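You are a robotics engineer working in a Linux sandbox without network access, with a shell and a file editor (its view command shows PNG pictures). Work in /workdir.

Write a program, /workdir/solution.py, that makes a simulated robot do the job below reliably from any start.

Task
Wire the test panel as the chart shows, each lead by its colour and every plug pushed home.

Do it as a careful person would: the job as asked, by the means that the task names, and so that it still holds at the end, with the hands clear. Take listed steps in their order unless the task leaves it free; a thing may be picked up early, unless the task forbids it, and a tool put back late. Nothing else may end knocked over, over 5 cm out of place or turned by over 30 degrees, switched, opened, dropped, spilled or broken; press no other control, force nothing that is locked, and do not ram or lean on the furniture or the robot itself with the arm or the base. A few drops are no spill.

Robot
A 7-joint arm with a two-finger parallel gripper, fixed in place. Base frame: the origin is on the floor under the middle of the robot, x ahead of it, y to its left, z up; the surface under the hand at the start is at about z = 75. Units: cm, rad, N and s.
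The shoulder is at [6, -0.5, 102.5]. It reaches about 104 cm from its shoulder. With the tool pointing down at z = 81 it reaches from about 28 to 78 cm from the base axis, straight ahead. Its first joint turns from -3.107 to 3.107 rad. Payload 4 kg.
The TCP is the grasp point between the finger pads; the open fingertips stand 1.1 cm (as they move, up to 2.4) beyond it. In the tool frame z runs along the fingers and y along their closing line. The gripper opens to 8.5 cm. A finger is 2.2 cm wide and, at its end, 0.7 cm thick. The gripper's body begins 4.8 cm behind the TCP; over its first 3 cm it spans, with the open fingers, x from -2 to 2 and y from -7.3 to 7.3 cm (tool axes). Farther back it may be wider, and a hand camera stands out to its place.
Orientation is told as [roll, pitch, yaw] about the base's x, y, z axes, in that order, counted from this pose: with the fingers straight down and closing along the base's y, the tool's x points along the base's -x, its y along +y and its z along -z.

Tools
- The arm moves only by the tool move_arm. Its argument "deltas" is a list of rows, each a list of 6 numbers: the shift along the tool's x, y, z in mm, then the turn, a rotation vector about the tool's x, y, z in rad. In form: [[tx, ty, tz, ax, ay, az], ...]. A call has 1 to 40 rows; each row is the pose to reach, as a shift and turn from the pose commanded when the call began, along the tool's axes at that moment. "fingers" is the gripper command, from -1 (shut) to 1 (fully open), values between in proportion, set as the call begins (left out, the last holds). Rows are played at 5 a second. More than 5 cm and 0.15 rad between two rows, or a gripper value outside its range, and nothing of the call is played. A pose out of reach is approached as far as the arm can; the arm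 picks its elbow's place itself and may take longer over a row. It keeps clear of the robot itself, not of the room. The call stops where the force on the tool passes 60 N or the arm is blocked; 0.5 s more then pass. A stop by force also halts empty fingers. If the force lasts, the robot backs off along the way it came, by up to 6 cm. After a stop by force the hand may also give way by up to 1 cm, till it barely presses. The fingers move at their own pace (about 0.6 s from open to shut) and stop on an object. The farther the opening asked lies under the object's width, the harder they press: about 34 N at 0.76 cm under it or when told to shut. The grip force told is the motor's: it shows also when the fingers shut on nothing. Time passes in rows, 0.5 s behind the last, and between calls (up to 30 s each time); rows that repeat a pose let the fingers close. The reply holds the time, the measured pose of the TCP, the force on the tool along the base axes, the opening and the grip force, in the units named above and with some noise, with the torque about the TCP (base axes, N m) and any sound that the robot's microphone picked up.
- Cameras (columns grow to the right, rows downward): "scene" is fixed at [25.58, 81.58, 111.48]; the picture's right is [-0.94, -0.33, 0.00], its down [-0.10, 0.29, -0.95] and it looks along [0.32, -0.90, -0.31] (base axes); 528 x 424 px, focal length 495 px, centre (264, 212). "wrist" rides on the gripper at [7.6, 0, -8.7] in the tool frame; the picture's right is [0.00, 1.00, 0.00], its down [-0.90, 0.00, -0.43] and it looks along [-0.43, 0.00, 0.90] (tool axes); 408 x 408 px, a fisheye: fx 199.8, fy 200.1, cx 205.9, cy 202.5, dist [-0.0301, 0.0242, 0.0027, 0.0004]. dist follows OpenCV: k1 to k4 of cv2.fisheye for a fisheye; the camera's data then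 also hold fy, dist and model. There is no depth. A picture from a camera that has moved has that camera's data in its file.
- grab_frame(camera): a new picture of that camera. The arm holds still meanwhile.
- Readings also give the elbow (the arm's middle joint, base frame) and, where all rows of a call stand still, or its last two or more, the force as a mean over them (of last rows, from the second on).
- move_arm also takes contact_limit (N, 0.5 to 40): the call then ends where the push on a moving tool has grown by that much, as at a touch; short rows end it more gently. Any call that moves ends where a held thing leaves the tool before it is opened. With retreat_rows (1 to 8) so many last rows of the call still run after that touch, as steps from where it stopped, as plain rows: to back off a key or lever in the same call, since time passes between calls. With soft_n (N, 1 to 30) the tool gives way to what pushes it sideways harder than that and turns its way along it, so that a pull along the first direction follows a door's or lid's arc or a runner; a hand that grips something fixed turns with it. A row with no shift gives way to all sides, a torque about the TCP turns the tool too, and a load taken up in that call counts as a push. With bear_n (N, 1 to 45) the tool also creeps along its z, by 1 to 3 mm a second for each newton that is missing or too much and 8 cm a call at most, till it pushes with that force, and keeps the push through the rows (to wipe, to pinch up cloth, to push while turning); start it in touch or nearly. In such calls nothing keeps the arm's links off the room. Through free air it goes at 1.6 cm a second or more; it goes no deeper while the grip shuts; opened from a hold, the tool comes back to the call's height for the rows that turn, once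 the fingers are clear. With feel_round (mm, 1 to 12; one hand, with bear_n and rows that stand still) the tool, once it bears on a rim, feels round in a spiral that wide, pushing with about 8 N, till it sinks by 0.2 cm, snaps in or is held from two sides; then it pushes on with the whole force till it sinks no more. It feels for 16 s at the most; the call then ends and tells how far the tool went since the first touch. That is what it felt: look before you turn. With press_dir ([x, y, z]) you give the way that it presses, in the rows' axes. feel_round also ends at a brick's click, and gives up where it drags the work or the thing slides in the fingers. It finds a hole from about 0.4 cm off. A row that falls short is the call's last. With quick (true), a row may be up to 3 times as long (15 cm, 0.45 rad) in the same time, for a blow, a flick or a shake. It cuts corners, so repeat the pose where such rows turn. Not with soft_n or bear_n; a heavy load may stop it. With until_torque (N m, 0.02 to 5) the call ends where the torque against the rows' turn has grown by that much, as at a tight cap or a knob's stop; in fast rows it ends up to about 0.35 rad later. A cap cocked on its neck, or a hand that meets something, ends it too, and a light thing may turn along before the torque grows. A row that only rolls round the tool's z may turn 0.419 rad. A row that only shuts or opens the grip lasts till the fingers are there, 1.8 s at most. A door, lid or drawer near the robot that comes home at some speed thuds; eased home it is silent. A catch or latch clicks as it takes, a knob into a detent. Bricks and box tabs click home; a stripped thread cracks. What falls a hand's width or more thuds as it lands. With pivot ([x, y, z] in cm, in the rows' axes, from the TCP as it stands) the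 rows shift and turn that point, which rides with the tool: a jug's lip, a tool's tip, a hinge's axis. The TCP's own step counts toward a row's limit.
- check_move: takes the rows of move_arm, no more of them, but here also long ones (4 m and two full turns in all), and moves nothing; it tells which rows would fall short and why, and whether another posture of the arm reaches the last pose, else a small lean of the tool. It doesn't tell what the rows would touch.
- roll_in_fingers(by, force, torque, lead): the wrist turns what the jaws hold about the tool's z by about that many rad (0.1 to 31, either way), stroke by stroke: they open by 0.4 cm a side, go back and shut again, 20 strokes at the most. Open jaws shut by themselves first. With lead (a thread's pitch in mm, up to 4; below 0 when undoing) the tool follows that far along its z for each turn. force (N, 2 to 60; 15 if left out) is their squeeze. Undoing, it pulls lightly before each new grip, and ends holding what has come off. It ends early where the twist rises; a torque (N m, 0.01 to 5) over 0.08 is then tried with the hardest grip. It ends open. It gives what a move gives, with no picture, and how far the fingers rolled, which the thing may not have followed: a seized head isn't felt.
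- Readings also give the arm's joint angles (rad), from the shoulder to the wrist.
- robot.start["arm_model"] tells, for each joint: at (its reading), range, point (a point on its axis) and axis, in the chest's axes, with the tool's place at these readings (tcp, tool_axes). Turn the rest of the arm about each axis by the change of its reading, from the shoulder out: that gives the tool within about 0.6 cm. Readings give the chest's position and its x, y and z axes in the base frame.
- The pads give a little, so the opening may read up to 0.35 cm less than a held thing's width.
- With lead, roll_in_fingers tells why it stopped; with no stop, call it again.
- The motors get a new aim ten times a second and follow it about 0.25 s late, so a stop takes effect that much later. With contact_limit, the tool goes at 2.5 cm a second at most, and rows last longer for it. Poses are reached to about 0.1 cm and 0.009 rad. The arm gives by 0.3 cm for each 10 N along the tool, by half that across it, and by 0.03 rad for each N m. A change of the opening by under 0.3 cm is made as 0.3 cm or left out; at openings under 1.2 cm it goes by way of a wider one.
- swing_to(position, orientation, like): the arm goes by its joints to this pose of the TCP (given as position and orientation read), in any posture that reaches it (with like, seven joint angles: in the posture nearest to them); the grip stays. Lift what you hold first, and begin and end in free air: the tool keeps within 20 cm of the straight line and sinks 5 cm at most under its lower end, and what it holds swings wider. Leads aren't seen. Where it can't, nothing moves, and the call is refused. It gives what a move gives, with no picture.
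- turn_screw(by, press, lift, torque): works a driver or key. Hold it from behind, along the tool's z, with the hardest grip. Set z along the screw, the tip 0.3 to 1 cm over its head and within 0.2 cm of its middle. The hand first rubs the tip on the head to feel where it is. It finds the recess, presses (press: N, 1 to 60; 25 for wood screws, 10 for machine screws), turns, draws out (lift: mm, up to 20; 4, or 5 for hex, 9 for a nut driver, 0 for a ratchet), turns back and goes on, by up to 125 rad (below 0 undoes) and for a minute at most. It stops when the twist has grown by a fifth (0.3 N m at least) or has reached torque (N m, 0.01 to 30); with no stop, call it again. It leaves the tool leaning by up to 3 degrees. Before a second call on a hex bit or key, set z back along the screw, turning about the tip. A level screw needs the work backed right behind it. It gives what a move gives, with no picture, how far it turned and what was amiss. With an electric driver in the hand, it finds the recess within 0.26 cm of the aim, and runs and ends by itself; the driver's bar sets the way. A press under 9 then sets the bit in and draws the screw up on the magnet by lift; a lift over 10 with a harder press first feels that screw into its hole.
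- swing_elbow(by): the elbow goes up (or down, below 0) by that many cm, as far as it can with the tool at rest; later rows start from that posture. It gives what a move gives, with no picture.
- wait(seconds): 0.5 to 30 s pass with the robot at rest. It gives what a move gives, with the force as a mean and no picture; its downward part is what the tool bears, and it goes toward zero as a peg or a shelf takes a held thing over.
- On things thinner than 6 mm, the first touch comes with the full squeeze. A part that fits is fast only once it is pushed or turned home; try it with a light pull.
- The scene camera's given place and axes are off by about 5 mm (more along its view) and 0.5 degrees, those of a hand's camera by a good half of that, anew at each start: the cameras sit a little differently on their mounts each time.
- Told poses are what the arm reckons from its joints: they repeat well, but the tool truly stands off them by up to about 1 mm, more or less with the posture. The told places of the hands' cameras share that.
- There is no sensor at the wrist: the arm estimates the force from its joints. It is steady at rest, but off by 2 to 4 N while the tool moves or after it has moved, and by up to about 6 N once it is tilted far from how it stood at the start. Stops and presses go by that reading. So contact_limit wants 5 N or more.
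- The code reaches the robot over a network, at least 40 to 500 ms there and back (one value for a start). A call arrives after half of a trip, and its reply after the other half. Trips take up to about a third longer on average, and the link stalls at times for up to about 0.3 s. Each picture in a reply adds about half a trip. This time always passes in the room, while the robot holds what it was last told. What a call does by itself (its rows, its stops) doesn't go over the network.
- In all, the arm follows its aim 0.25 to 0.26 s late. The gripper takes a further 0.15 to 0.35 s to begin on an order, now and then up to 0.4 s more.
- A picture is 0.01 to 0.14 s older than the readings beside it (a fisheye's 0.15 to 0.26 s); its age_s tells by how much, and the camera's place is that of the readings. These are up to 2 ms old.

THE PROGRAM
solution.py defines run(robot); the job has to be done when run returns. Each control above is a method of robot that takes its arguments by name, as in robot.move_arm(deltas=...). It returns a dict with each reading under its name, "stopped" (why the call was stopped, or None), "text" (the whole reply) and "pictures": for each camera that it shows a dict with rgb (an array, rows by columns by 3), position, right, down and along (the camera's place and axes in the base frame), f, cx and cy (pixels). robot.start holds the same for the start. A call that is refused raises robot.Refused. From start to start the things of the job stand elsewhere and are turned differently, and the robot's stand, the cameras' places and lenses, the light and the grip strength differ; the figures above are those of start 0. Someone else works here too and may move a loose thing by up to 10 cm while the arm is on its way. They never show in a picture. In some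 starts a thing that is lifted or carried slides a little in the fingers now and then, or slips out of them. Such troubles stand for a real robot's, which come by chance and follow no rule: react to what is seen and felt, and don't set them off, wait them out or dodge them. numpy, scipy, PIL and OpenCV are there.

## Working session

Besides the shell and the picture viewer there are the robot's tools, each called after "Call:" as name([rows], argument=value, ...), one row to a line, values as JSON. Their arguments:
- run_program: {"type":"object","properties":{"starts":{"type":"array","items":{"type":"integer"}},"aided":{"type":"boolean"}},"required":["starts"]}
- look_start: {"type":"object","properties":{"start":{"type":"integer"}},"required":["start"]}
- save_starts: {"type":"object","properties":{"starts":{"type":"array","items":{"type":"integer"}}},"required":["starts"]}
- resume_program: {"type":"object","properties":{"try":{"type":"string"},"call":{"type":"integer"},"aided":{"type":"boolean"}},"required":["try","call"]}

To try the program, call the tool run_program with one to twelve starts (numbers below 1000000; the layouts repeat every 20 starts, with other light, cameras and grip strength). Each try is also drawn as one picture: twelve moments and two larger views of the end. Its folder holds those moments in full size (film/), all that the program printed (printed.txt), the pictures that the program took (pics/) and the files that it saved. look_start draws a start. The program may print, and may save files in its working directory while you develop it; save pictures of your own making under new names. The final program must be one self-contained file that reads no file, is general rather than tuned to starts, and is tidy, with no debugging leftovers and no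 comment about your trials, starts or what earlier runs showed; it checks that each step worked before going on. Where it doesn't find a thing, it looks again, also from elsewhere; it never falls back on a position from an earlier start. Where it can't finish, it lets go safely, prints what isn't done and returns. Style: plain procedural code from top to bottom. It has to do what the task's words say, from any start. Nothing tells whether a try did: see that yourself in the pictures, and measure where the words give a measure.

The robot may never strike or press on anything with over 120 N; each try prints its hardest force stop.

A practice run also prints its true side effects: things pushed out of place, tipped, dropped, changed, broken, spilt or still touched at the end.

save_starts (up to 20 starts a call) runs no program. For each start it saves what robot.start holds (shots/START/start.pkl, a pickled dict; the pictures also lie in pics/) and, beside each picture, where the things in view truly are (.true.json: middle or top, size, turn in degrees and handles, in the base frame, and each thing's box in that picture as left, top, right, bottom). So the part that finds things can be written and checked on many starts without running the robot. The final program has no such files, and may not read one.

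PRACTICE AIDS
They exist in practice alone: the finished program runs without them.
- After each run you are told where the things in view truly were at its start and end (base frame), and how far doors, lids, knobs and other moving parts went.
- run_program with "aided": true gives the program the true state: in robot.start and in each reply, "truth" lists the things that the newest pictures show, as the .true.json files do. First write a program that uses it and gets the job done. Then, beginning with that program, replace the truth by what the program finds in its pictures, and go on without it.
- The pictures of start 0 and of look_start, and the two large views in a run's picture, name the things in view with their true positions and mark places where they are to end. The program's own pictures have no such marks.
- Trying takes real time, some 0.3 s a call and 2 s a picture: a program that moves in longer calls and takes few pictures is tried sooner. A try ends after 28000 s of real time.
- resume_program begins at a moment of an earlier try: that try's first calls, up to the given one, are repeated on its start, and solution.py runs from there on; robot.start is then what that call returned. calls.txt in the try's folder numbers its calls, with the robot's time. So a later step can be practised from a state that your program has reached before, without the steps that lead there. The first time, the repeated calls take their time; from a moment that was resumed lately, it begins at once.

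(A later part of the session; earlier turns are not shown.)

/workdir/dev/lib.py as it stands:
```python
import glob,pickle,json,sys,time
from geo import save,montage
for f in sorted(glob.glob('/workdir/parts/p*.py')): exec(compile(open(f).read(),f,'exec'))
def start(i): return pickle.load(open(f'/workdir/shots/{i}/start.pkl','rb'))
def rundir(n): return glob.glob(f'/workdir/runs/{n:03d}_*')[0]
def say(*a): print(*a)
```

```bash
cd /workdir; cat parts/p4_plan.py parts/p5_motion.py
```

```text
# ---------------------------------------------------------------- planning a grip

def gripper_points(width):
    """Points on the outside of the hand at that opening, in tool axes."""
    half, tip = width / 2, 2.4 - 0.018 * width ** 2
    rings = [(tip - back, 1.1, y) for back, outer in ((0, 0.7), (0.6, 1.0), (1.2, 1.35), (2.5, 1.35), (4.0, 1.35))
             for y in (half, half + outer / 2, half + outer)]
    links = np.array([(tip - 4.4, 1.4, half + 3.1), (-4.5, 2.0, 5.0 + half / 2), (-6.5, 2.0, 6.7 + half / 7), (-8, 2.0, 6.0)])
    rings += [*links, *(links[1:] + links[:-1]) / 2, *(links * [1, 1, 0.6])]
    points = [(x, side * y, z) for z, wide, y in rings for x in (-wide, -wide / 2, 0, wide) for side in (-1, 1)]
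    points += [(radius * np.cos(a), radius * np.sin(a), z) for a in np.arange(12) * np.pi / 6
               for z, radius in ((-8, 3.8), (-12, 4.0), (-16, 4.7), (-23, 4.7), (-31, 5.0))]
    for xs, ys, zs in (((-5.5,), (-2, 2), (-12, -8)), ((6.5, 10), (-1.5, 1.5), (-11.7, -8.3)),
                       ((8.2,), (-4.6, 0, 4.6), (-16.5, -14))):
        points += [(x, y, z) for x in xs for y in ys for z in zs]
    return np.array(points)


def room_round(job, points, arches=False):
    """The least distance of points from the table, and from the things on the panel and behind it."""
    local = in_panel(job["panel"], points)
    height = local[:, 2] + PANEL_HEIGHT
    boxes = list(BLOCKS.values())
    for u, v, w in map(SOCKETS.get, job["seated"]):
        boxes += [(u - 0.6, u + 0.6, v - 0.8, v + 0.8, w + 2.6), (u - 0.4, u + 0.4, v - 0.4, v + 0.4, w + 4.2)]
    boxes += [(-6, 11, -17, 17, 12)] if arches and job["seated"] else []
    u0, u1, v0, v1, top = np.array(boxes).T[..., None]
    u, v, w = local.T
    return height.min(), min(np.max([u0 - u, u - u1, v0 - v, v - v1, w - top], 0).min(),
                             (0.8 * (13 - u) + 0.58 * height).min())


def stretch(job, tool):
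    """The distance from the shoulder to the wrist at that pose of the tool."""
    return np.linalg.norm(tool[0] - WRIST * tool[1][:, 2] - job["shoulder"])


def clutter_map(job, views, colour, centre):
    """Heights of the other loose leads above the table round `centre`, five cells to the cm."""
    heights = np.zeros((121, 121), np.float32)
    loose = [other for other, link in job["leads"].items() if other != colour and not set(link) <= job["seated"]]
    for view, other in product(views, loose):
        for level, top, size in ((0.2, 0.4, 1), (0.8, 1.25, 4)):
            grid = plane_grid(np.array([*centre[:2], job["table"] + level]), np.eye(3), (-12, 12), (-12, 12), 5)
            pixels = project(view, grid)
            covered = (sample(colour_map(view, other, job["gains"]), pixels) > 0.45) & (pixels[..., 1] < FINGER_ROW)
            covered &= in_panel(job["panel"], grid)[..., 0] < BLOCKS["board"][0]
            heights = np.maximum(heights, top * ndimage.binary_opening(covered, np.ones((size, size))))
    return centre, ndimage.grey_dilation(heights, 2)


def tool_for(hold, point, axes):
    """The tool's pose that puts a held plug at this pose; `hold` is the plug's pose in tool axes."""
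    tool = axes @ hold[1].T
    return point - tool @ hold[0], tool


def hold_for(slant, depth, back=0.3):
    """A plug's pose between the fingers. They come from its top and behind, `slant` off its top's normal,
    reach `depth` below its axis and end `back` behind the grip's front face."""
    c, s = np.cos(slant), np.sin(slant)
    axes = np.array([[c, 0, s], [0, -1, 0], [s, 0, -c]])
    return np.array([-1.1, 0, 2.35]) + axes @ [back + 2.2 * c, 0, depth], axes


def plan_grip(job, colour, pose, clutter, slants, edgewise=False):
    """The best ways to take a plug at one of these slants, by its narrow sides or, `edgewise`, by any two.

    The fingers may come a little askew, as they straighten the plug when they shut.
    """
    _, wide, thick, _ = PLUGS[colour]["grip"]
    centre, heights = clutter
    ways, plans = [], []
    for quarter, roll, yaw, slant, sink, play in product(
            range(0, 4, 1 if edgewise or PLUGS[colour]["round"] else 2), (0, -0.12, 0.12, -0.25, 0.25),
            (0, -0.2, 0.2, -0.4, 0.4), slants, (0.6, 0.25, -0.08, -0.4), (0.65, 0.4)):
        plug = nudged(nudged(pose, np.array([0, 0, 0, quarter * np.pi / 2 + roll, 0, 0])), np.array([0, 0, 0, 0, 0, yaw]))
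        cost = 10 * abs(roll) + 5 * abs(yaw) + 0.07 * (slants[0] - slant) + 1.5 * (0.65 - play)
        cost += np.interp(sink, [-0.4, -0.08, 0.6], [2.0, 0.4, 0]) + (1 - plug[1][2, 2])
        if plug[1][2, 2] > 0.45:
            ways.append((cost, plug, quarter % 2, slant, sink, play + 1.5 * abs(yaw), 0.3 + 0.5 * abs(yaw)))
    for cost, plug, odd, slant, sink, play, back in sorted(ways, key=lambda way: way[0]):
        if len(plans) >= 10 and cost > plans[9]["cost"]:
            break
        across, down = (thick, wide) if odd else (wide, thick)
        hold = hold_for(np.radians(slant), down + sink, back)
        tool, away = tool_for(hold, *plug), plug[1][:, 2]
        points = place_points(tool, gripper_points(2 * (across + play)))
        if stretch(job, tool) > 72.3 or points[:, 2].min() < job["table"] + 0.03:
            continue
        points = np.concatenate([points + lift * away for lift in (0, 1.5, 3)])
        floor, room = room_round(job, points)
        if room < 0.35:
            continue
        cells = np.clip(np.round((points[:, :2] - centre[:2]) * 5).astype(int) + 60, 0, 120)
        cost += 12 * max(0, (heights[cells[:, 0], cells[:, 1]] - points[:, 2] + job["table"]).max())
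        cost += 2 * max(0, 1 - room) + 2 * max(0, 0.5 - floor) * (sink > 0) + 0.4 * max(0, stretch(job, tool) - 70)
        plans.append({"cost": cost, "tool": tool, "away": away, "opening": 2 * (across + play), "width": 2 * across,
                      "hold": (hold[0], hold[1] @ turn([odd * np.pi / 2, 0, 0])), "plug": plug[0]})
        plans.sort(key=lambda plan: plan["cost"])
    return plans[:10]


def plan_rest(job, colour, hold, anchor):
    """The tool's pose that lays the held plug flat on a free spot, and the way that the plug then points.

    `anchor` is the socket that holds the lead's other plug, if any.
    """
    if anchor:
        spots = [(u, SOCKETS[anchor][1] + v, heading) for u, v, heading in
                 ((-16, 8, 2.5), (-18, 6, 2.7), (-14.5, 10, 2.4), (-17, 3, 2.8), (-14, 7, 2.5))]
    else:
        spots = [(u, v * side, side * np.pi / 2) for u in (-16, -20, -24, -28) for v in (6, 14, 22) for side in (1, -1)]
    options = []
    for u, v, heading in spots:
        point = on_panel(job["panel"], [u, v, 0.8 - PANEL_HEIGHT])
        level = job["panel"]["axes"] @ turn(heading * UP)
        crowd = clutter_map(job, job["overview"], colour, point - 1.5 * level[:, 0])[1][42:79, 42:79].mean()
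        for face, roll, pitch in product((0, np.pi), (0, -0.55, 0.55), (0.1, 0.45)):
            at, axes = tool_for(hold, point, level @ turn([0, pitch, 0]) @ turn([face + roll, 0, 0]))
            points = place_points((at, axes), gripper_points(3.0))
            lift = max(0.9 * pitch, job["table"] + 0.3 - points[:, 2].min())
            tool = (at + lift * UP, axes)
            if axes[2, 2] < -0.4 and room_round(job, points + lift * UP)[1] > 0.6 and 38 < stretch(job, tool) < 71:
                cost = 30 * crowd + lift + abs(roll) + pitch + 0.3 * np.linalg.norm(turn_between(job["aim"][1], axes))
                options.append((cost + 0.4 * job["rng"].random(), tool, level[:, 0]))
    return min(options, key=lambda option: option[0])[1:] if options else (None, None)


def view_pose(job, target, offset, heading):
    """A safe pose of the tool that shows `target` from `offset` beside it, turned near `heading`."""
    best = (np.inf, None)
    for height, swing, lean in product((14, 17, 20, 24), np.arange(-4, 4) * np.pi / 4, (0, -0.3, 0.3)):
        camera = target + offset * height / 14 + height * UP
        ahead = (target - camera) @ [np.cos(heading + swing), np.sin(heading + swing), 0]
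        axes = tool_axes(heading + swing, np.arctan2(ahead, height) + 0.17 + lean)
        tool = (camera - axes @ CAMERA, axes)
        cost = 0.4 * height + abs(swing) + 2 * abs(lean) + 3 * (1 + axes[2, 2])
        if cost < best[0] and 29 < stretch(job, tool) < 68 and abs(winding(job, *tool, 0.0)) < 2.3:
            if min(room_round(job, place_points(tool, gripper_points(3.0)), True)) > 3:
                best = (cost, tool)
    return best[1]


# ---------------------------------------------------------------- moving the arm

def read_pose(reply):
    return np.array(reply["position"], float), Rotation.from_euler("xyz", reply["orientation"]).as_matrix() @ TOOL_DOWN


def tool_axes(heading, lean=0.0):
    """Fingers down with the camera on the side `heading`, then leaned so that they point that way."""
    return turn((heading + np.pi) * UP) @ turn([0, lean, 0]) @ TOOL_DOWN


def heading_of(axes):
    return np.arctan2(axes[1, 1], axes[0, 1]) + np.pi / 2


def winding(job, point, axes, near):
    """How far the hand is turned from the middle of the wrist's range, counted nearest to `near`."""
    wrist = point - WRIST * axes[:, 2] - job["shoulder"]
    return near + wrap(heading_of(axes) - np.arctan2(wrist[1], wrist[0]) - near)


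def note(job, reply, aim=None):
    """Keeps a reply, and with it the pose that the next rows will count from."""
    job["reply"] = reply
    measured = read_pose(reply)
    held = aim is not None and not reply["stopped"] and np.linalg.norm(turn_between(aim[1], measured[1])) < 0.02
    job["aim"] = aim if held and np.linalg.norm(aim[0] - measured[0]) < 0.15 else measured
    angles = reply["joint angles"]
    job["winding"] = winding(job, *measured, angles[6] + 0.7 * angles[4])
    job["heard"] |= {word for word in ("snap", "pop") if word in str(reply.get("heard"))}
    return reply


def path_to(job, start, wound, point, axes, side=None, step=4.5, swivel=0.14):
    """Poses from `start` to a pose, turning the way that the wrist allows; also the winding reached.

    Near the end of the wrist's range `side` (1 or -1) tells which end to use.
    """
    goal = winding(job, point, axes, 0.0)
    if abs(goal) > 2.3:
        goal = winding(job, point, axes, np.pi * (side or np.sign(wound)))
    yaw = goal - wound + wrap(heading_of(axes) - heading_of(start[1]) - goal + wound)
    rest = turn_between(start[1], turn(-yaw * UP) @ axes)
    rate = max(np.linalg.norm(yaw * UP + turn(s * yaw * UP) @ rest) for s in (0, 0.5, 1))
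    count = int(max(1, np.ceil(np.linalg.norm(point - start[0]) / step), np.ceil(rate / swivel)))
    shares = np.arange(1, count + 1) / count
    return [(start[0] + s * (point - start[0]), turn(s * yaw * UP) @ turn(s * rest) @ start[1]) for s in shares], goal


def rows_for(start, poses):
    """Rows of move_arm; their turns run on smoothly past half a turn."""
    rows, last = [], np.zeros(3)
    for point, axes in poses:
        vector = turn_between(start[1], axes) @ start[1]
        other = vector * (1 - 2 * np.pi / max(np.linalg.norm(vector), 1e-9))
        last = other if np.linalg.norm(last) > 2 and other @ last > 0 else vector
        rows.append([float(x) for x in (*(10 * (point - start[0]) @ start[1]), *last)])
    return rows


def play(job, poses, **options):
    """Runs the tool through the poses; each call turns it by well under half a turn."""
    while poses:
        count = 1
        while count < min(40, len(poses)) and np.linalg.norm(turn_between(job["aim"][1], poses[count][1])) < 2.8:
            count += 1
        start = job["aim"]
        reply = note(job, job["robot"].move_arm(deltas=rows_for(start, poses[:count]), **options), poses[count - 1])
        if reply["stopped"]:
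            break
        poses = poses[count:]
    return job["reply"]


def travel(job, stops, side=None, rest=0, step=4.5, **options):
    """Moves through the poses `stops` and stays `rest` rows at the last. Tells whether it got there."""
    poses, wound = [], job["winding"]
    for point, axes in stops:
        leg, wound = path_to(job, poses[-1] if poses else job["aim"], wound, point, axes, side, step)
        poses += leg
    point, axes = read_pose(play(job, poses + poses[-1:] * rest, **options))
    return np.linalg.norm(point - stops[-1][0]) < 0.6 and np.linalg.norm(turn_between(axes, stops[-1][1])) < 0.05


def look(job):
    return make_view(job["robot"].grab_frame(camera="wrist")["pictures"]["wrist"], job["mount"])


def opening(width):
    """The gripper command for an opening in cm."""
    return float(np.clip(width / 4.25 - 1, -1, 1))


def shoulder_place(start):
    return np.array(start["arm_model"]["point"][1]) @ np.array(start["chest axes"], float) + start["chest position"]


def in_reach(job, stops):
    poses, wound = [], job["winding"]
    for point, axes in stops:
        leg, wound = path_to(job, poses[-1] if poses else job["aim"], wound, point, axes, 1, 9, 0.3)
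        poses += leg
    reply = job["robot"].check_move(deltas=rows_for(job["aim"], poses[:40]))
    if "would fall short" in reply:
        say("  reach", len(poses), reply["text"][:120])
    return "would fall short" not in reply


def hop(job, goal, height, **options):
    """Goes to a pose by way of at least that height above the table."""
    level = job["table"] + height
    above = [(np.array([*point[:2], max(point[2], level)]), axes) for point, axes in (job["aim"], goal)]
    return travel(job, above + [goal], **options)


def set_fingers(job, width):
    return play(job, [job["aim"]] * 5, fingers=opening(width))
```

```bash
cd /workdir; cat parts/p6_job.py; cat dev/dbg.py dev/main3.py dev/mk.py dev/lg.sh
```

```text
# ---------------------------------------------------------------- looking

def panel_pose(job, point, swing=0.0, lean=0.0):
    """A pose of the tool given in panel axes."""
    axes = job["panel"]["axes"]
    return on_panel(job["panel"], point), tool_axes(np.arctan2(axes[1, 0], axes[0, 0]) + swing, lean)


def measure_panel(job, scene):
    """Finds the panel, then fits its pose and the hand camera's mount to pictures from all round."""
    job["panel"], score = rough_panel(make_view(scene))
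    if score < 0.15:
        return None
    side = np.sign(job["winding"])
    travel(job, [panel_pose(job, [-6, 0, 21], np.pi, -0.3)], side, rest=2)
    views = [look(job)]
    job["panel"], match = lock_on_panel(views[0], job["panel"])
    if match < 0.6:
        return None
    for point, swing, lean in [([0, 0, 9], np.pi, -0.6), ([0, -8 * side, 11], side * np.pi / 2, 0), ([-8, 0, 10], 0, 0),
                               ([-3, 0, 7], 0, 0.55), ([0, 8 * side, 11], -side * np.pi / 2, 0)]:
        travel(job, [panel_pose(job, point, swing, lean)], side, rest=2)
        views.append(look(job))
    job["panel"], job["mount"], count, error = adjust([view["raw"] for view in views], job["panel"])
    job["table"] = job["panel"]["at"][2] - PANEL_HEIGHT
    job["gains"] = colour_gains(views, job["panel"])
    say("panel", job["panel"]["at"], score, match, count, error, job["gains"])
    return views[4] if count >= 16 and error < 0.5 else None


def read_chart(job, view):
    """The sockets for each colour. White and red fit one link each; the chart's bars tell the other two."""
    foot = on_panel(job["panel"], [13, 0, -PANEL_HEIGHT])
    sheet = job["panel"]["axes"] @ turn([0, -0.94, 0])
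    left, right = (project(view, plane_grid(foot, sheet, (3, 16), span, 3)) for span in ((2, 18), (-18, -2)))
    bars = colour_map(view, "blue", job["gains"]) - colour_map(view, "yellow", job["gains"])
    balance = sample(bars, left).sum() - sample(bars, right).sum()
    say("chart", float(balance))
    return dict(zip(("white", "red", "blue", "yellow") if balance > 0 else ("white", "red", "yellow", "blue"), LINKS))


def survey(job, colour, anchor, attempt):
    """Looks down on the table, from other places at each attempt. Lists the lead's loose plugs: (pose, picture)."""
    u, v = [(-25, 0), (-22, 7), (-27, -7)][attempt % 3]
    found, job["overview"] = [], []
    for side in [SOCKETS[anchor][1] + 6] if anchor else [18, -18]:
        hop(job, panel_pose(job, [u, v + side, 16]), 18, rest=2, fingers=opening(3.0))
        view = look(job)
        job["overview"].append(view)
        for score, pose in spot_plugs(view, colour, job["gains"], job["panel"]):
            if anchor and (pose[0] - on_panel(job["panel"], SOCKETS[anchor])) @ pose[1][:, 0] < 0:
                pose = nudged(pose, np.array([0, 0, 0, 0, 0, np.pi]))
            if not anchor or np.linalg.norm(pose[0] - on_panel(job["panel"], SOCKETS[anchor])) < 27:
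                found.append((score - 0.004 * np.linalg.norm(pose[0] - view["at"]), pose, view))
    plugs = []
    for score, pose, view in sorted(found, key=lambda item: -item[0]):
        if score > 0.22 and all(np.linalg.norm(pose[0] - other[0]) > 5 for other, _ in plugs):
            plugs.append((pose, view))
            say("  spotted", colour, round(score, 2), in_panel(job["panel"], pose[0]))
    return plugs[:2 + attempt // 2]


def locate(job, colour, pose, first_view):
    """Looks closely from two sides at a spotted plug. Returns its pose and the pictures, or None."""
    middle, across = place_points(pose, [-1.3, 0, 0]), pose[1][:, 1]
    heading = np.arctan2(pose[1][1, 0], pose[1][0, 0])
    goals = [view_pose(job, middle, offset, heading) for offset in (9 * across, -9 * across)]
    views = []
    for goal in sorted(filter(None, goals), key=lambda goal: np.linalg.norm(goal[0] - job["aim"][0])):
        hop(job, goal, 16 if job["seated"] else 8, rest=2)
        views.append(look(job))
    views += [first_view] * (len(views) < 2)
    ray = (first_view["at"] - middle) / (first_view["at"] - middle)[2]
    slack = [1, 1, 1, 0.01, 0.5, 0.5]
    guesses = [nudged((pose[0] + ray * height, pose[1]), np.array([0, 0, 0, 0, pitch, 0]))
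               for height, pitch in ((0, 0), (0.7, 0.3), (1.4, 0.6), (2.2, 0.9))]
    pose, _ = max((fit_outline(views, colour, job["gains"], guess, slack, (4.0,)) for guess in guesses), key=lambda fit: fit[1])
    fits = []
    for roll in (0, 0.8) if PLUGS[colour]["round"] else (0, 0.8, 1.57, -0.8):
        rolled, match = fit_outline(views, colour, job["gains"], (pose[0], pose[1] @ turn([roll, 0, 0])), slack, (3.0, 2.0))
        fits.append((*fit_faces(views, colour, rolled, [0.5, 0.5, 0.5, 0.7, 0.3, 0.3]), match))
    pose, cost, _ = min(fits, key=lambda fit: fit[1])
    report(job, colour, pose, "faces", [(round(c, 1), roll_of(p), round(m, 2)) for p, c, m in fits])
    if max(fit[2] for fit in fits) < 0.72 or not np.isfinite(cost):
        return None
    thick = PLUGS[colour]["grip"][2]
    if abs(pose[1][2, 0]) < 0.09 and place_points(pose, [-1.3, 0, 0])[2] - job["table"] < thick + 0.15:
        if abs(pose[1][2, 1]) < 0.25 or PLUGS[colour]["round"]:
            pose = (np.array([*pose[0][:2], job["table"] + thick]), turn(np.arctan2(pose[1][1, 0], pose[1][0, 0]) * UP))
    return pose, views


def plugs_in_place(job):
    """The sockets in which pictures from two sides show a plug of the right colour."""
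    shares = dict.fromkeys(SOCKETS, 0.0)
    for v in (9, -9):
        hop(job, panel_pose(job, [-17, v, 12], 0, 0.5), 18, rest=2, fingers=opening(3.0))
        view = look(job)
        for colour, link in job["leads"].items():
            for socket in link:
                face = on_panel(job["panel"], SOCKETS[socket]) + plane_grid(
                    0, job["panel"]["axes"][:, [2, 1]], (0.8, 2.4), (-0.4, 0.4), 5)
                shares[socket] = max(shares[socket], sample(colour_map(view, colour, job["gains"]), project(view, face)).mean())
    say("shares", {k: round(float(x), 2) for k, x in shares.items()})
    return {socket for socket, share in shares.items() if share > 0.25}


# ---------------------------------------------------------------- taking and laying down

def take(job, colour, pose, plans):
    """Grips a plug by the first of the plans that is in reach. Returns its pose in tool axes, or None."""
    for plan in plans:
        (point, axes), away = plan["tool"], plan["away"]
        if in_reach(job, [(point + 3 * away + 4 * UP, axes), (point, axes)]):
            break
    else:
        return None
    say("  plan", plan["cost"], "open", plan["opening"], "slant %.0f" % np.degrees(np.arccos(plan["hold"][1][0, 0])), "up", away[2], "stretch", stretch(job, plan["tool"]))
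    if not hop(job, (point + 3 * away, axes), 14 if job["seated"] else 10, side=1, rest=3, fingers=opening(plan["opening"])):
        return None
    seen, match = fit_outline([look(job)], colour, job["gains"], pose, [1, 1, 0.01, 0.01, 0.01, 0.3], (3.0, 2.0))
    say("  confirm", round(match, 2), (seen[0] - pose[0]) @ pose[1])
    if match < 0.6 or np.linalg.norm(seen[0] - pose[0]) > 0.5:
        return None
    travel(job, [(point + away, axes)], 1, step=1.0)
    travel(job, [(point, axes)], 1, rest=2, step=0.25, contact_limit=8)
    job["width"] = set_fingers(job, 0)["width"]
    tool = read_pose(job["reply"])
    hold = ((plan["plug"] - tool[0]) @ tool[1] * [1, 0, 1], plan["hold"][1])
    say("  gripped", job["width"], "short", (tool[0] - point) @ pose[1])
    if abs(job["width"] - plan["width"] + 0.03) > 0.18 or (tool[0] - point) @ away > 0.35:
        set_fingers(job, plan["opening"])
        travel(job, [(point + 5 * away, axes)], 1)
        return None
    travel(job, [(point + 2 * away + 3 * UP, axes)], 1, step=1.5)
    check_hold(job, colour, hold)
    return hold


def holding(job):
    return abs(job["reply"]["width"] - job["width"]) < 0.2


def let_go(job):
    """Opens the fingers a little and draws them back along the tool."""
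    set_fingers(job, job["width"] + 1.2)
    point, axes = job["aim"]
    travel(job, [(point - 7 * axes[:, 2], axes), (point - 12 * axes[:, 2] + 4 * UP, axes)], 1, step=2.5)


def lay_down(job, colour, hold, anchor):
    """Lays the held plug on a free spot; a lead with both ends loose is drawn out straight behind it."""
    point, axes = job["aim"]
    tool, forward = plan_rest(job, colour, hold, anchor) if job["reply"]["width"] > 0.15 else (None, None)
    say("  lay down", tool and in_panel(job["panel"], tool[0]), job["reply"]["width"])
    travel(job, [(point + 4 * UP, axes)], 1)
    if tool:
        if anchor:
            travel(job, [(np.array([*tool[0][:2], point[2] + 4]), tool[1])], 1, step=3)
        else:
            hop(job, (tool[0] - 20 * forward + 22 * UP, tool[1]), 24, side=1, rest=4, step=3)
        travel(job, [(tool[0] + 2.5 * UP, tool[1])], 1, step=2)
        travel(job, [tool], 1, step=0.5, contact_limit=8)
    let_go(job)
    peek(job, "laid down")


def fetch(job, colour, socket, anchor, attempt):
    """Takes a loose plug so that it can go into the socket. Returns its pose in tool axes.

    Returns None where that fails; a plug that lies badly is then laid down better.
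    """
    slants = (50, 46, 42, 38) if SOCKETS[socket][0] > 0 else (50, 46, 42, 38, 34)
    options, awkward = [], None
    for rank, (pose, view) in enumerate(survey(job, colour, anchor, attempt)):
        plans = [] if anchor else plan_grip(job, colour, pose, clutter_map(job, [view], colour, pose[0]), slants)
        options.append((0.1 * rank + (plans[0]["cost"] if plans else 20), pose, view))
    for _, pose, view in sorted(options, key=lambda option: option[0]):
        found = locate(job, colour, pose, view)
        if found:
            pose, clutter = found[0], clutter_map(job, found[1], colour, found[0][0])
            plans = plan_grip(job, colour, pose, clutter, slants)
            say("  plans", [round(plan["cost"], 1) for plan in plans[:3]])
            if plans and plans[0]["cost"] < 5 and job["misses"] % 3 < 2:
                job["misses"] += 1
                return take(job, colour, pose, plans)
            awkward = awkward or (pose, clutter)
            if anchor:
                break
    job["misses"] = 0
    hold = awkward and take(job, colour, awkward[0], plan_grip(job, colour, *awkward, (25, 12, 0), not anchor))
    if hold:
        lay_down(job, colour, hold, anchor)
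    return None


# ---------------------------------------------------------------- plugging in

def plug_pose(job, hold, point, swing=180, pitch=88):
    """The tool's pose for a held plug at a point in panel axes, turned from pointing along u by
    `swing` and then pitched down, both in degrees."""
    axes = turn(np.radians(swing) * UP) @ turn([0, np.radians(pitch), 0])
    return tool_for(hold, on_panel(job["panel"], point), job["panel"]["axes"] @ axes)


def trail(job, hold, socket):
    """Lifts the whole lead and draws it to the socket, so that its far plug ends flat on the table."""
    u, v, _ = SOCKETS[socket]
    point, axes = job["aim"]
    start = in_panel(job["panel"], point)
    if start[0] > BLOCKS["board"][0] and abs(start[1]) < 20:
        lift = [plug_pose(job, hold, [-8, start[1] + 2, 13], 180, 70), plug_pose(job, hold, [-20, v + 8, 22], 180, 50)]
    else:
        lift = [(point + 8 * UP, tool_axes(heading_of(axes))), plug_pose(job, hold, [-20, v + 12, 21], 90, 50)]
    travel(job, lift + [plug_pose(job, hold, [-28, v + 9, 22], 170, 20)], 1, rest=8, step=3)
    peek(job, "hang")
    ways = [([-24, v + 8, 16], 170, 25), ([-17, v + 4, 8], 170, 40), ([u - 6, v + 1, 5], 175, 75), ([u, v, 5], 180, 85)]
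    return holding(job) and travel(job, [plug_pose(job, hold, *way) for way in ways], 1, step=1.5)


def carry(job, hold, socket):
    """Brings the second plug from the table to above its socket."""
    u, v, _ = SOCKETS[socket]
    point, _ = job["aim"]
    ways = [([-11, (v + in_panel(job["panel"], point)[1]) / 2, 6], 170, 55), ([-7, v, 7], 180, 85), ([u, v, 5], 180, 88)]
    return holding(job) and travel(job, [plug_pose(job, hold, *way) for way in ways], 1, step=2.5)


def push_line(job):
    """The way to aim a push: the slanted arm yields to the back, so it leans to the front."""
    return job["panel"]["axes"] @ unit(np.array([-0.25, 0, -1]))


def press(job, force):
    """Takes the side load off a plug in its socket and pushes it down with that force."""
    point, axes = job["aim"]
    point = point + np.clip(np.array(job["reply"]["contact_force"]) * [0.04, 0.04, 0], -0.5, 0.5)
    travel(job, [(point, axes), (point + 3.0 * push_line(job), axes)], 1, step=0.25, contact_limit=force)


def push_home(job, colour, hold, socket):
    """Sets the plug on the socket, feels for the hole and pushes it in. Tells whether it clicked."""
    place, tip = np.array(SOCKETS[socket]), PLUGS[colour]["tip"][0]

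    def offset():
        return in_panel(job["panel"], place_points(read_pose(job["reply"]), hold[0])) - place

    job["heard"].discard("snap")
    drift = np.zeros(3)
    for spiral in (4, 7):
        for height in (1.5, 0.4):
            travel(job, [plug_pose(job, hold, place + drift + [0.15, 0, tip + height])], 1, rest=2, step=1.0)
            drift[:2] += 0.8 * ([0.15, 0] - offset()[:2]) * (height > 1)
        if not holding(job) or np.linalg.norm(offset()[:2]) > 0.6:
            return False
        check_hold(job, colour, hold)
        t0 = job["reply"]["time"]
        note(job, job["robot"].move_arm(deltas=[[0] * 6] * 3, bear_n=24, feel_round=spiral,
                                        press_dir=(push_line(job) @ job["aim"][1]).tolist(),
                                        pivot=place_points(hold, [tip, 0, 0]).tolist()))
        say("  push", socket, spiral, offset(), np.array(job["reply"]["contact_force"]) @ job["panel"]["axes"], job["heard"], job["reply"]["time"] - t0)
        if "snap" in job["heard"] or offset()[2] < tip - 0.15:
            press(job, 15 if "snap" in job["heard"] else 28)
            say("  press", offset(), np.array(job["reply"]["contact_force"]) @ job["panel"]["axes"], job["heard"])
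        if "snap" in job["heard"]:
            return True
    return False


def regrip(job, colour, socket):
    """Grips the plug that sits in the socket. Returns its pose in tool axes, or None."""
    _, wide, thick, _ = PLUGS[colour]["grip"]
    hold = hold_for(np.radians(50), thick + 0.1)
    point, axes = plug_pose(job, hold, SOCKETS[socket], 180, 90)
    hop(job, (point - 12 * axes[:, 2] + 2 * UP, axes), 18, side=1, fingers=opening(2 * wide + 1.2))
    travel(job, [(point - 4 * axes[:, 2], axes)], 1, rest=2, step=2)
    travel(job, [(point, axes)], 1, rest=2, step=0.5, contact_limit=10)
    job["width"] = set_fingers(job, 0)["width"]
    say("  regrip", socket, job["width"], read_pose(job["reply"])[0] - point)
    if abs(job["width"] - 2 * wide + 0.03) < 0.18 and np.linalg.norm(read_pose(job["reply"])[0] - point) < 0.4:
        return hold
    let_go(job)
    return None


def pull_out(job, colour, socket):
    """Unplugs a lead to lay it anew. Returns the plug's pose in tool axes, or None."""
    hold = regrip(job, colour, socket)
    job["seated"].discard(socket)
    if hold:
        heard = set(job["heard"])
        travel(job, [(job["aim"][0] - 1.5 * push_line(job), job["aim"][1]), (job["aim"][0] + 3.5 * UP, job["aim"][1])], 1, step=0.5)
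        job["heard"] = heard
    return hold


def wire_lead(job, colour):
    """Plugs in both ends of a lead, laying it anew where the second end is not to be had."""
    first, second = job["leads"][colour]
    job["misses"] = failures = 0
    job["colour"] = colour
    for attempt in range(10):
        inside = [socket for socket in (first, second) if socket in job["seated"]]
        if len(inside) == 2:
            return
        say("=====", colour, attempt, inside)
        anchor = first if inside == [first] and failures < 3 else None
        socket = second if anchor else first
        if inside and not anchor:
            hold, failures = pull_out(job, colour, inside[0]), 0
        else:
            hold = fetch(job, colour, socket, anchor, failures)
        failures += 1
        if not hold:
            continue
        if (carry if anchor else trail)(job, hold, socket) and push_home(job, colour, hold, socket):
            job["seated"].add(socket)
            job["misses"] = failures = 0
            let_go(job)
            peek(job, socket + " in")
        else:
            lay_down(job, colour, hold, anchor)


def wire_panel(job):
    robot = job["robot"]
    view = measure_panel(job, robot.start["pictures"]["scene"])
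    for _ in range(2):
        view = view or measure_panel(job, robot.grab_frame(camera="scene")["pictures"]["scene"])
    if not view:
        return
    job["leads"] = read_chart(job, view)
    for _ in range(1):
        for colour in job["leads"]:
            wire_lead(job, colour)
        job["seated"] &= plugs_in_place(job)
        if len(job["seated"]) == len(SOCKETS):
            return


# ---- development only
import pickle as _pickle
_LOG = {"shots": [], "events": [], "truth": []}
_look, _note = look, note
_FILE = open("log.txt", "w")
np.set_printoptions(precision=2, suppress=True, linewidth=200)


def log(*words):
    print(*words, file=_FILE, flush=True)


def say(*words):
    log(">>", *[round(float(w), 2) if isinstance(w, float) else w for w in words])


def _keep(job, c, reply):
    c = dict(c); c["truth"] = reply.get("truth"); c["pose"] = read_pose(job["reply"]); c["gains"] = job.get("gains")
    c["width"] = job["reply"]["width"]; c["mount"] = job["mount"]; c["panel"] = job.get("panel"); c["time"] = job["reply"]["time"]
    _LOG["shots"].append(c); _LOG["truth"] = reply.get("truth") or []
    job["calls"] = job.get("calls", 0) + 1
    return c


def look(job):
    reply = job["robot"].grab_frame(camera="wrist")
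    c = _keep(job, reply["pictures"]["wrist"], reply)
    log(">> [shot %d]" % (len(_LOG["shots"]) - 1))
    view = make_view(c, job["mount"]); view["n"] = len(_LOG["shots"]) - 1
    return view


def peek(job, tag):
    reply = job["robot"].grab_frame(camera="scene")
    _keep(job, reply["pictures"]["scene"], reply)
    h = np.degrees(np.arctan2(job["panel"]["axes"][1, 0], job["panel"]["axes"][0, 0]))
    say("[scene %d]" % (len(_LOG["shots"]) - 1), tag, "t%.0f" % job["reply"]["time"], *["%s y%d t%d;" % (in_panel(job["panel"], t["centre"]).round(1), (t["yaw"] - h + 90) % 180 - 90, t["tilt"])
        for t in _LOG["truth"] if t["name"] == job.get("colour", "") + " plug"])


def roll_of(pose):
    return int((np.degrees(Rotation.from_matrix(pose[1]).as_euler("xyz")[0]) + 90) % 180 - 90)


def report(job, colour, pose, tag, *more):
    L = PLUGS[colour]; c = place_points(pose, [(L["tip"][0] - L["grip"][0] - SLEEVE) / 2, 0, 0])
    ts = [t for t in _LOG["truth"] if t["name"] == colour + " plug"]
    _LOG["events"].append((tag, colour, pose, len(_LOG["shots"]) - 1))
    text = ""
    if ts:
        t = min(ts, key=lambda t: np.linalg.norm(c - t["centre"]))
        yaw = np.degrees(np.arctan2(pose[1][1, 1], pose[1][0, 1]))
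        text = "err(d,w,n) %s yaw %.1f tilt %.1f" % ((c - t["centre"]) @ pose[1], (yaw - t["yaw"] + 90) % 180 - 90, np.degrees(np.arccos(abs(pose[1][2, 0]))) - t["tilt"])
    say("  " + tag, in_panel(job["panel"], c).round(1), "rpy", np.degrees(Rotation.from_matrix(job["panel"]["axes"].T @ pose[1]).as_euler("xyz")).round(0) if abs(pose[1][2, 0]) < 0.99 else "", text, *more)


def note(job, reply, aim=None):
    _note(job, reply, aim)
    job["calls"] = job.get("calls", 0) + 1
    log("   t%.1f" % reply["time"], in_panel(job["panel"], reply["position"]) if "panel" in job else "", np.round(reply["orientation"], 2), "F", reply["contact_force"], "w", reply["width"],
          "q", np.round(reply["joint angles"], 2), "el", reply["elbow"][2], reply.get("heard") or "", str(reply["stopped"] or "")[:70])
    return reply


def dump():
    _pickle.dump(_LOG["shots"], open("shots.pkl", "wb"))
    _pickle.dump(_LOG["events"], open("events.pkl", "wb"))
    _pickle.dump(_LOG["jobs"], open("jobs.pkl", "wb"))


_LOG["jobs"] = {}
_note2 = note


def note(job, reply, aim=None):
    _note2(job, reply, aim)
    _LOG["jobs"][round(reply["time"], 1)] = _pickle.dumps({k: v for k, v in job.items() if k not in ("robot", "reply", "overview")})
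    return reply


def resumed(robot):
    job = _pickle.loads(STATE); job["robot"] = robot; job["overview"] = []
    aim = job["aim"]
    note(job, robot.move_arm(deltas=[[0] * 6]), aim)
    return job


def check_hold(job, colour, hold):
    job["hold"] = hold
    view = look(job)
    report(job, colour, (place_points(read_pose(job["reply"]), hold[0]), read_pose(job["reply"])[1] @ hold[1]), "held", job["reply"]["width"])


def run(robot):
    job = {"robot": robot, "shoulder": shoulder_place(robot.start), "mount": np.zeros(6), "heard": set(),
           "seated": set(), "rng": np.random.default_rng(0)}
    note(job, robot.start)
    try:
        wire_panel(job)
        print("missing", [socket for socket in SOCKETS if socket not in job["seated"]], job["heard"])
    finally:
        dump()
"""mk.py main [run_start time]: builds solution.py; with a run, embeds the job state at that time and prints the call number"""
import sys,glob,pickle
text=''.join(open(f).read() for f in sorted(glob.glob('parts/p*.py')))+open('dev/dbg.py').read()
if len(sys.argv)>2:
    n,s=sys.argv[2].split('_'); run=f'runs/{int(n):03d}_start{s}'; t=float(sys.argv[3])
    jobs=pickle.load(open(run+'/jobs.pkl','rb')); key=min(jobs,key=lambda k:abs(k-t))
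    text+='\nSTATE = %r\n'%jobs[key]
    calls=[l.split() for l in open(run+'/calls.txt') if l[0].isdigit()]
    print(run,min((c for c in calls if c[3]=='move_arm'),key=lambda c:abs(float(c[1])-key)),key)
text+=open(f'dev/{sys.argv[1]}.py').read()
compile(text,'solution.py','exec'); open('solution.py','w').write(text)
#!/bin/bash
# lg.sh RUN START [from-pattern] [n]: the say lines plus stopped calls, compactly
f=runs/$(printf %03d $1)_start$2/log.txt
awk '/^>> \[shot/{gsub(/[^0-9]/,"",$3); s=$3; next} /^>>/{print "#" s substr($0,3); next} /stopped|short|reach|block/ && !/it sank|the push|contact/ {print}' $f | sed 's/  */ /g; s/\[ /[/g; s/ \]/]/g; s/err(d,w,n)/e/' | cut -c1-${W:-170}
```

```bash
cd /workdir; cat parts/p3_plugs.py; cat dev/show.py dev/tags.py
```

```text
# ---------------------------------------------------------------- finding the leads

def colour_gains(views, panel):
    """Gains that undo the hand camera's colour cast, from the bare table in front of the panel."""
    grid = plane_grid(on_panel(panel, [0, 0, -PANEL_HEIGHT]), panel["axes"], (-30, -9), (-30, 30), 1)
    wood = np.concatenate([sample(view["rgb"], project(view, grid)).reshape(-1, 3) for view in views])
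    wood = wood[(wood[:, 0] < 245) & (wood[:, 0] > 90) & (wood[:, 2] < 0.85 * wood[:, 0])]
    return WOOD / np.median(wood / wood[:, :1], 0)


def colour_map(view, colour, gains):
    """For each pixel, the share of it (0 to 1) that has that lead's colour, or that is "wood"."""
    if colour in view:
        return view[colour]
    rgb = cv2.GaussianBlur(view["rgb"], (0, 0), 0.6)
    r, g, b = np.moveaxis(rgb * gains.astype(np.float32), 2, 0) + 3
    r0, g0, b0 = np.moveaxis(cv2.medianBlur(rgb.astype(np.uint8), 41) * gains.astype(np.float32), 2, 0) + 3
    top = np.maximum(np.maximum(r, g), b) + 10
    if colour == "blue":
        share = ramp((b - r) / top, -0.1, 0.45) * ramp((b - g) / top, 0.0, 0.1)
        share *= ramp(cv2.dilate((b - np.maximum(r, g)) / top, np.ones((5, 5))), 0.17, 0.25)
    elif colour == "red":
        share = ramp(np.minimum(r - 2 * g + b, r - g) / top, 0.06, 0.45)
    elif colour == "yellow":
        ground = np.where(r0 > 240, np.clip((np.minimum(r0, g0) - b0) / r0, 0.0, 0.17), 0.17)
        share = ramp((np.minimum(r, g) - b) / top - ground, 0.04, np.where(r0 > 240, 0.22, 0.33))
        share *= ramp(g / r, 0.62, 0.72)
    elif colour == "white":
        ground = np.where(r0 > 240, np.clip(b0 / r0, 0.72, 0.95), 0.72)
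        share = ramp(b / r - ground, 0.03, 0.16) * ramp(b / r, 1.45, 1.3)
        share *= np.maximum(ramp(b / b0, 0.95, 1.25), ramp(rgb[..., 2], 235, 250)) * ramp(g, 60, 100)
    else:
        share = ramp(b / r, 0.45, 0.55) * np.maximum(ramp(b / r, 0.92, 0.84), r > 240) * ramp(g / r, 0.65, 0.75)
    view[colour] = share.astype(np.float32)
    return view[colour]


def spot_plugs(view, colour, gains, panel):
    """Plugs of that colour on the table in front of the panel, the likeliest first: (score, pose)."""
    per_cm, (length, half_width, half_thick, _) = 4, PLUGS[colour]["grip"]
    origin = on_panel(panel, [0, 0, 2 * half_thick - PANEL_HEIGHT])
    middle = in_panel(panel, view["at"])[1]
    grid = plane_grid(origin, panel["axes"], (-41, BLOCKS["board"][0]), (middle - 34, middle + 34), per_cm)
    pixels = project(view, grid)
    share = sample(colour_map(view, colour, gains), pixels) * (pixels[..., 1] < FINGER_ROW).astype(np.float32)
    u, v = np.mgrid[-20:21, -20:21] / per_cm

    def mean_in(along, across, low, high, inner, outer):
        patch = ((along > low) & (along < high) & (abs(across) >= inner) & (abs(across) < outer)).astype(np.float32)
        return cv2.filter2D(share, -1, patch / patch.sum(), borderType=cv2.BORDER_CONSTANT)

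    angles, scores = np.radians(np.arange(0, 360, 15)), []
    for angle in angles:
        frame = u * np.cos(angle) + v * np.sin(angle), v * np.cos(angle) - u * np.sin(angle)
        grip = np.minimum(mean_in(*frame, -length / 2, 0, 0, half_width), mean_in(*frame, 0, length / 2, 0, half_width))
        flanks = mean_in(*frame, -1.5, 1.5, half_width + 0.5, half_width + 1.1)
        cable = mean_in(*frame, -4.6, -2.6, 0, 0.8)
        beside = mean_in(*frame, -4.6, -2.6, 1.1, 1.7)
        ahead = mean_in(*frame, 2.8, 4.4, 0, 0.8)
        scores.append((grip - 1.5 * flanks) * (0.5 + 0.5 * np.clip((cable - beside - ahead) / 0.13, -0.8, 1)))
    best, which = np.max(scores, 0), np.argmax(scores, 0)
    best *= ramp(cv2.blur(sample(colour_map(view, "wood", gains), pixels), (29, 29)), -0.3, 0.6)
    found = []
    for i, j in np.argwhere((best == cv2.dilate(best, np.ones((13, 13)))) & (best > 0.2)):
        axes = panel["axes"] @ turn(angles[which[i, j]] * UP)
        found.append((float(best[i, j]), (grid[i, j] - half_thick * UP + axes[:, 0] * length / 2, axes)))
    return sorted(found, key=lambda item: -item[0])


def plug_model(colour):
    """A plug as convex parts, from its cable to its tip: (corner points, flat faces with their normals)."""
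    def block(low, high, wide, thick, edge):
        centre, half = np.array([(low + high) / 2, 0, 0]), np.array([(high - low) / 2, wide, thick])
        signs = np.array([(a, b, c) for a in (-1, 1) for b in (-1, 1) for c in (-1, 1)])
        ball = [*np.eye(3), *(1 - np.eye(3)) / np.sqrt(2)]
        points = centre + np.concatenate([signs * (half - edge + edge * b) for b in ball])
        faces = [(centre + signs[signs[:, k] == side] * (half - 0.3 * edge), side * np.eye(3)[k])
                 for k in range(3) for side in (-1, 1)]
        return points, faces

    def tube(x0, r0, x1, r1):
        ring = np.array([(0, np.cos(a), np.sin(a)) for a in np.arange(12) * np.pi / 6])
        return np.concatenate([ring * r0 + [x0, 0, 0], ring * r1 + [x1, 0, 0]]), []

    (length, wide, thick, edge), tip = PLUGS[colour]["grip"], PLUGS[colour]["tip"]
    back = -length - SLEEVE
    return [tube(back - 2.0, 0.18, back, 0.18), tube(back, 0.24, -length, 0.4), block(-length, 0, wide, thick, edge),
            tube(0, tip[1], tip[0], tip[1]) if PLUGS[colour]["round"] else block(0, *tip, 0.05)]


def outside(view, points, pixels):
    """How far, in pixels, each pixel lies outside the outline of a convex part (below 0 inside)."""
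    hull = cv2.convexHull(project(view, points).astype(np.float32))[:, 0].astype(float)
    edges = np.roll(hull, -1, 0) - hull
    size = np.hypot(*edges.T)
    normals = edges[:, ::-1] * [1, -1] / np.maximum(size, 1e-9)[:, None]
    return (normals @ pixels.T - (normals * hull).sum(1)[:, None] - 99.0 * (size < 1e-3)[:, None]).max(0)


def place_points(pose, points):
    return pose[0] + np.asarray(points, float) @ pose[1].T


def soft_step(gap, blur):
    return 1 / (1 + np.exp(np.clip(1.7 * gap / blur, -30, 30)))


def nudged(pose, change):
    """The plug's pose shifted along its own axes and turned about its middle."""
    axes = pose[1] @ turn(change[3:])
    return place_points(pose, change[:3] + [-1.3, 0, 0]) + 1.3 * axes[:, 0], axes


def pixels_near(view, parts, pose, margin, stride=1):
    box = project(view, place_points(pose, np.concatenate([points for points, _ in parts[1:]])))
    low = np.clip(box.min(0) - margin, 0, view["rgb"].shape[1::-1]).astype(int)
    high = np.clip(box.max(0) + margin + 1, 0, view["rgb"].shape[1::-1]).astype(int)
    pixels = np.mgrid[low[0]:high[0]:stride, low[1]:high[1]:stride].reshape(2, -1).T
    gaps = np.array([outside(view, place_points(pose, points), pixels) for points, _ in parts])
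    near = gaps[1:].min(0) < margin
    return pixels[near], gaps[:, near]


def descend(errors, x, rounds):
    """Damped Gauss-Newton steps on a vector of errors."""
    now, damping = errors(x), 0.02
    for _ in range(rounds):
        slopes = np.array([(errors(x + 0.01 * step) - now) / 0.01 for step in np.eye(len(x))])
        normal = slopes @ slopes.T
        for _ in range(4):
            step = -np.linalg.solve(normal + damping * np.diag(np.diag(normal) + 1e-9), slopes @ now)
            trial = errors(x + step)
            if trial @ trial < now @ now:
                break
            damping = 6 * damping + 0.05
        else:
            break
        gain, x, now, damping = 1 - (trial @ trial) / (now @ now), x + step, trial, damping / 5
        if gain < 2e-3:
            break
    return x, now @ now


def fit_outline(views, colour, gains, pose, slack, blurs=(4.0, 2.0)):
    """Moves a plug's model onto its colour in the pictures; `slack` is how far it may give along and
    about its axes. Returns the pose and how well the worst picture matches (1 at best)."""
    parts, slack, match = plug_model(colour), np.asarray(slack, float), 0.0

    def drawn(view, trial, pixels, blur):
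        return soft_step(np.min([outside(view, place_points(trial, p), pixels) for p, _ in parts[:3]], 0), blur)

    def errors(x):
        return np.concatenate([drawn(view, nudged(pose, x * slack), pixels, blur) - seen
                               for view, pixels, seen in patches] + [0.5 * x])

    for blur in blurs:
        patches = []
        for view in views:
            pixels, gaps = pixels_near(view, parts, pose, 3.5 * blur, 2)
            if colour == "white" and blur < 3:
                pixels = pixels[gaps[3] > 1.5]
            if len(pixels) < 30:
                return pose, 0.0
            share = cv2.GaussianBlur(colour_map(view, colour, gains), (0, 0), np.sqrt(blur ** 2 - 1))
            patches.append((view, pixels, share[pixels[:, 1], pixels[:, 0]]))
        pose = nudged(pose, slack * descend(errors, np.zeros(6), 8)[0])
        pairs = [(drawn(view, pose, pixels, blur), seen) for view, pixels, seen in patches]
        match = min(1 - ((a - b) ** 2).sum() / max((a ** 2).sum(), 1) for a, b in pairs)
    return pose, float(match)


def face_layers(view, parts, pose, pixels):
    """Each pixel's share in each flat face or round part of the plug."""
    eye = (view["at"] - pose[0]) @ pose[1]
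    layers, free = [], np.ones(len(pixels))
    for points, faces in sorted(parts, key=lambda part: max(part[0][:, 0].min() - eye[0], eye[0] - part[0][:, 0].max())):
        cover = free * soft_step(outside(view, place_points(pose, points), pixels), 0.9)
        free = free - cover
        gaps = [outside(view, place_points(pose, corners), pixels) for corners, normal in faces
                if (eye - corners[0]) @ normal > 0.2] or [np.zeros(len(pixels))]
        shares = np.exp((np.min(gaps, 0) - gaps) * 0.8)
        layers += list(cover * shares / shares.sum(0))
    return np.array(layers), free


def fit_faces(views, colour, pose, slack, veil=()):
    """Refines a plug's pose by painting its faces, each in the colour that suits best, over the ground
    around it. `veil` lists convex things that hide a part. Returns the pose and the remaining error."""
    parts, slack, cost = plug_model(colour), np.asarray(slack, float), 0.0

    def errors(x):
        trial, misses = nudged(pose, x * slack), [4.0 * x]
        for view, pixels, seen, ground, weight in patches:
            layers, free = face_layers(view, parts, trial, pixels)
            wanted, weighted = seen - free[:, None] * ground, layers * weight
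            paint = np.linalg.solve(weighted @ layers.T + 1e-3 * np.eye(len(layers)), weighted @ wanted)
            miss = np.sqrt(weight)[:, None] * (wanted - layers.T @ paint) / 8
            misses.append((miss / (1 + (miss ** 2).sum(1, keepdims=True) / 9) ** 0.25).ravel())
        return np.concatenate(misses)

    for _ in range(2):
        patches = []
        for view in views:
            pixels, gaps = pixels_near(view, parts, pose, 6)
            shown = np.all([np.ones(len(pixels), bool)] + [outside(view, points, pixels) > 0.5 for points in veil], 0)
            rim = np.zeros(view["rgb"].shape[:2], np.float32)
            rim[pixels[:, 1], pixels[:, 0]] = shown * np.exp(-gaps.min(0).clip(0) / 1.5) * (gaps.min(0) > 2.2)
            ground = cv2.GaussianBlur(view["rgb"] * rim[..., None], (0, 0), 2.5)
            ground /= cv2.GaussianBlur(rim, (0, 0), 2.5)[..., None] + 1e-9
            keep = shown & (gaps[1:].min(0) < 3.5)
            if keep.sum() < 60:
                return pose, np.inf
            at = pixels[keep, 1], pixels[keep, 0]
            weight = np.where(gaps[3, keep] < np.minimum(gaps[2, keep], 2.5), 0.25, 1.0)
            patches.append((view, pixels[keep], view["rgb"][at], ground[at], weight))
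        x, cost = descend(errors, np.zeros(6), 6)
        pose, cost = nudged(pose, x * slack), cost / sum(patch[4].sum() for patch in patches)
    return pose, float(cost)
import sys,glob,pickle; sys.path.insert(0,'dev')
from geo import *
a=sys.argv[1].split('_')
run=glob.glob(f'runs/{int(a[0]):03d}_'+('start'+a[1] if len(a)>1 else '*'))[0]
sh=pickle.load(open(run+'/shots.pkl','rb'))
idx=eval(sys.argv[2]) if len(sys.argv)>2 else range(len(sh))
ims=[]
for i in idx:
    im=sh[i]['rgb']
    if im.shape[1]>408: im=(255*(im[8:416,60:468]/255)**0.7).astype(np.uint8)
    im=im.copy(); cv2.putText(im,str(i),(2,14),0,.5,(255,255,0)); ims.append(im)
save('pics/a.png',montage(ims,int(sys.argv[3]) if len(sys.argv)>3 else 4))
"""tags.py RUN regex starts... : montage of the scene peeks whose log line matches, plus the next wrist shot if the tag ends with 'in'"""
import sys,re,pickle; sys.path.insert(0,'dev')
from lib import *
ims=[]; n=0
for s in sys.argv[3:]:
    run=f'runs/{int(sys.argv[1]):03d}_start{s}'; sh=pickle.load(open(run+'/shots.pkl','rb')); row=[]
    for l in open(run+'/log.txt'):
        m=re.match(r'>> \[scene (\d+)\] (.*)',l)
        if m and re.match(sys.argv[2],m[2]):
            i=int(m[1]); c=sh[i]; p=project(make_view(c),on_panel(c['panel'],[-8,2,5])).astype(int)
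            x0,y0=np.clip(p-120,0,[528-240,424-240]); im=c['rgb'][y0:y0+240,x0:x0+240]
            row.append(cv2.resize((255*(im/255)**0.7).astype(np.uint8),(300,300),interpolation=cv2.INTER_CUBIC))
            cv2.putText(row[-1],f'{s}:{i} {m[2][:12]}',(2,14),0,.5,(255,255,0))
            if ' in ' in m[2] and i+1<len(sh): row.append(sh[i+1]['rgb'][0:300,54:354])
    n=max(n,len(row)); ims.append(row)
save('pics/a.png',montage([r[k] if k<len(r) else np.zeros((300,300,3),np.uint8) for r in ims for k in range(n)],n))
```

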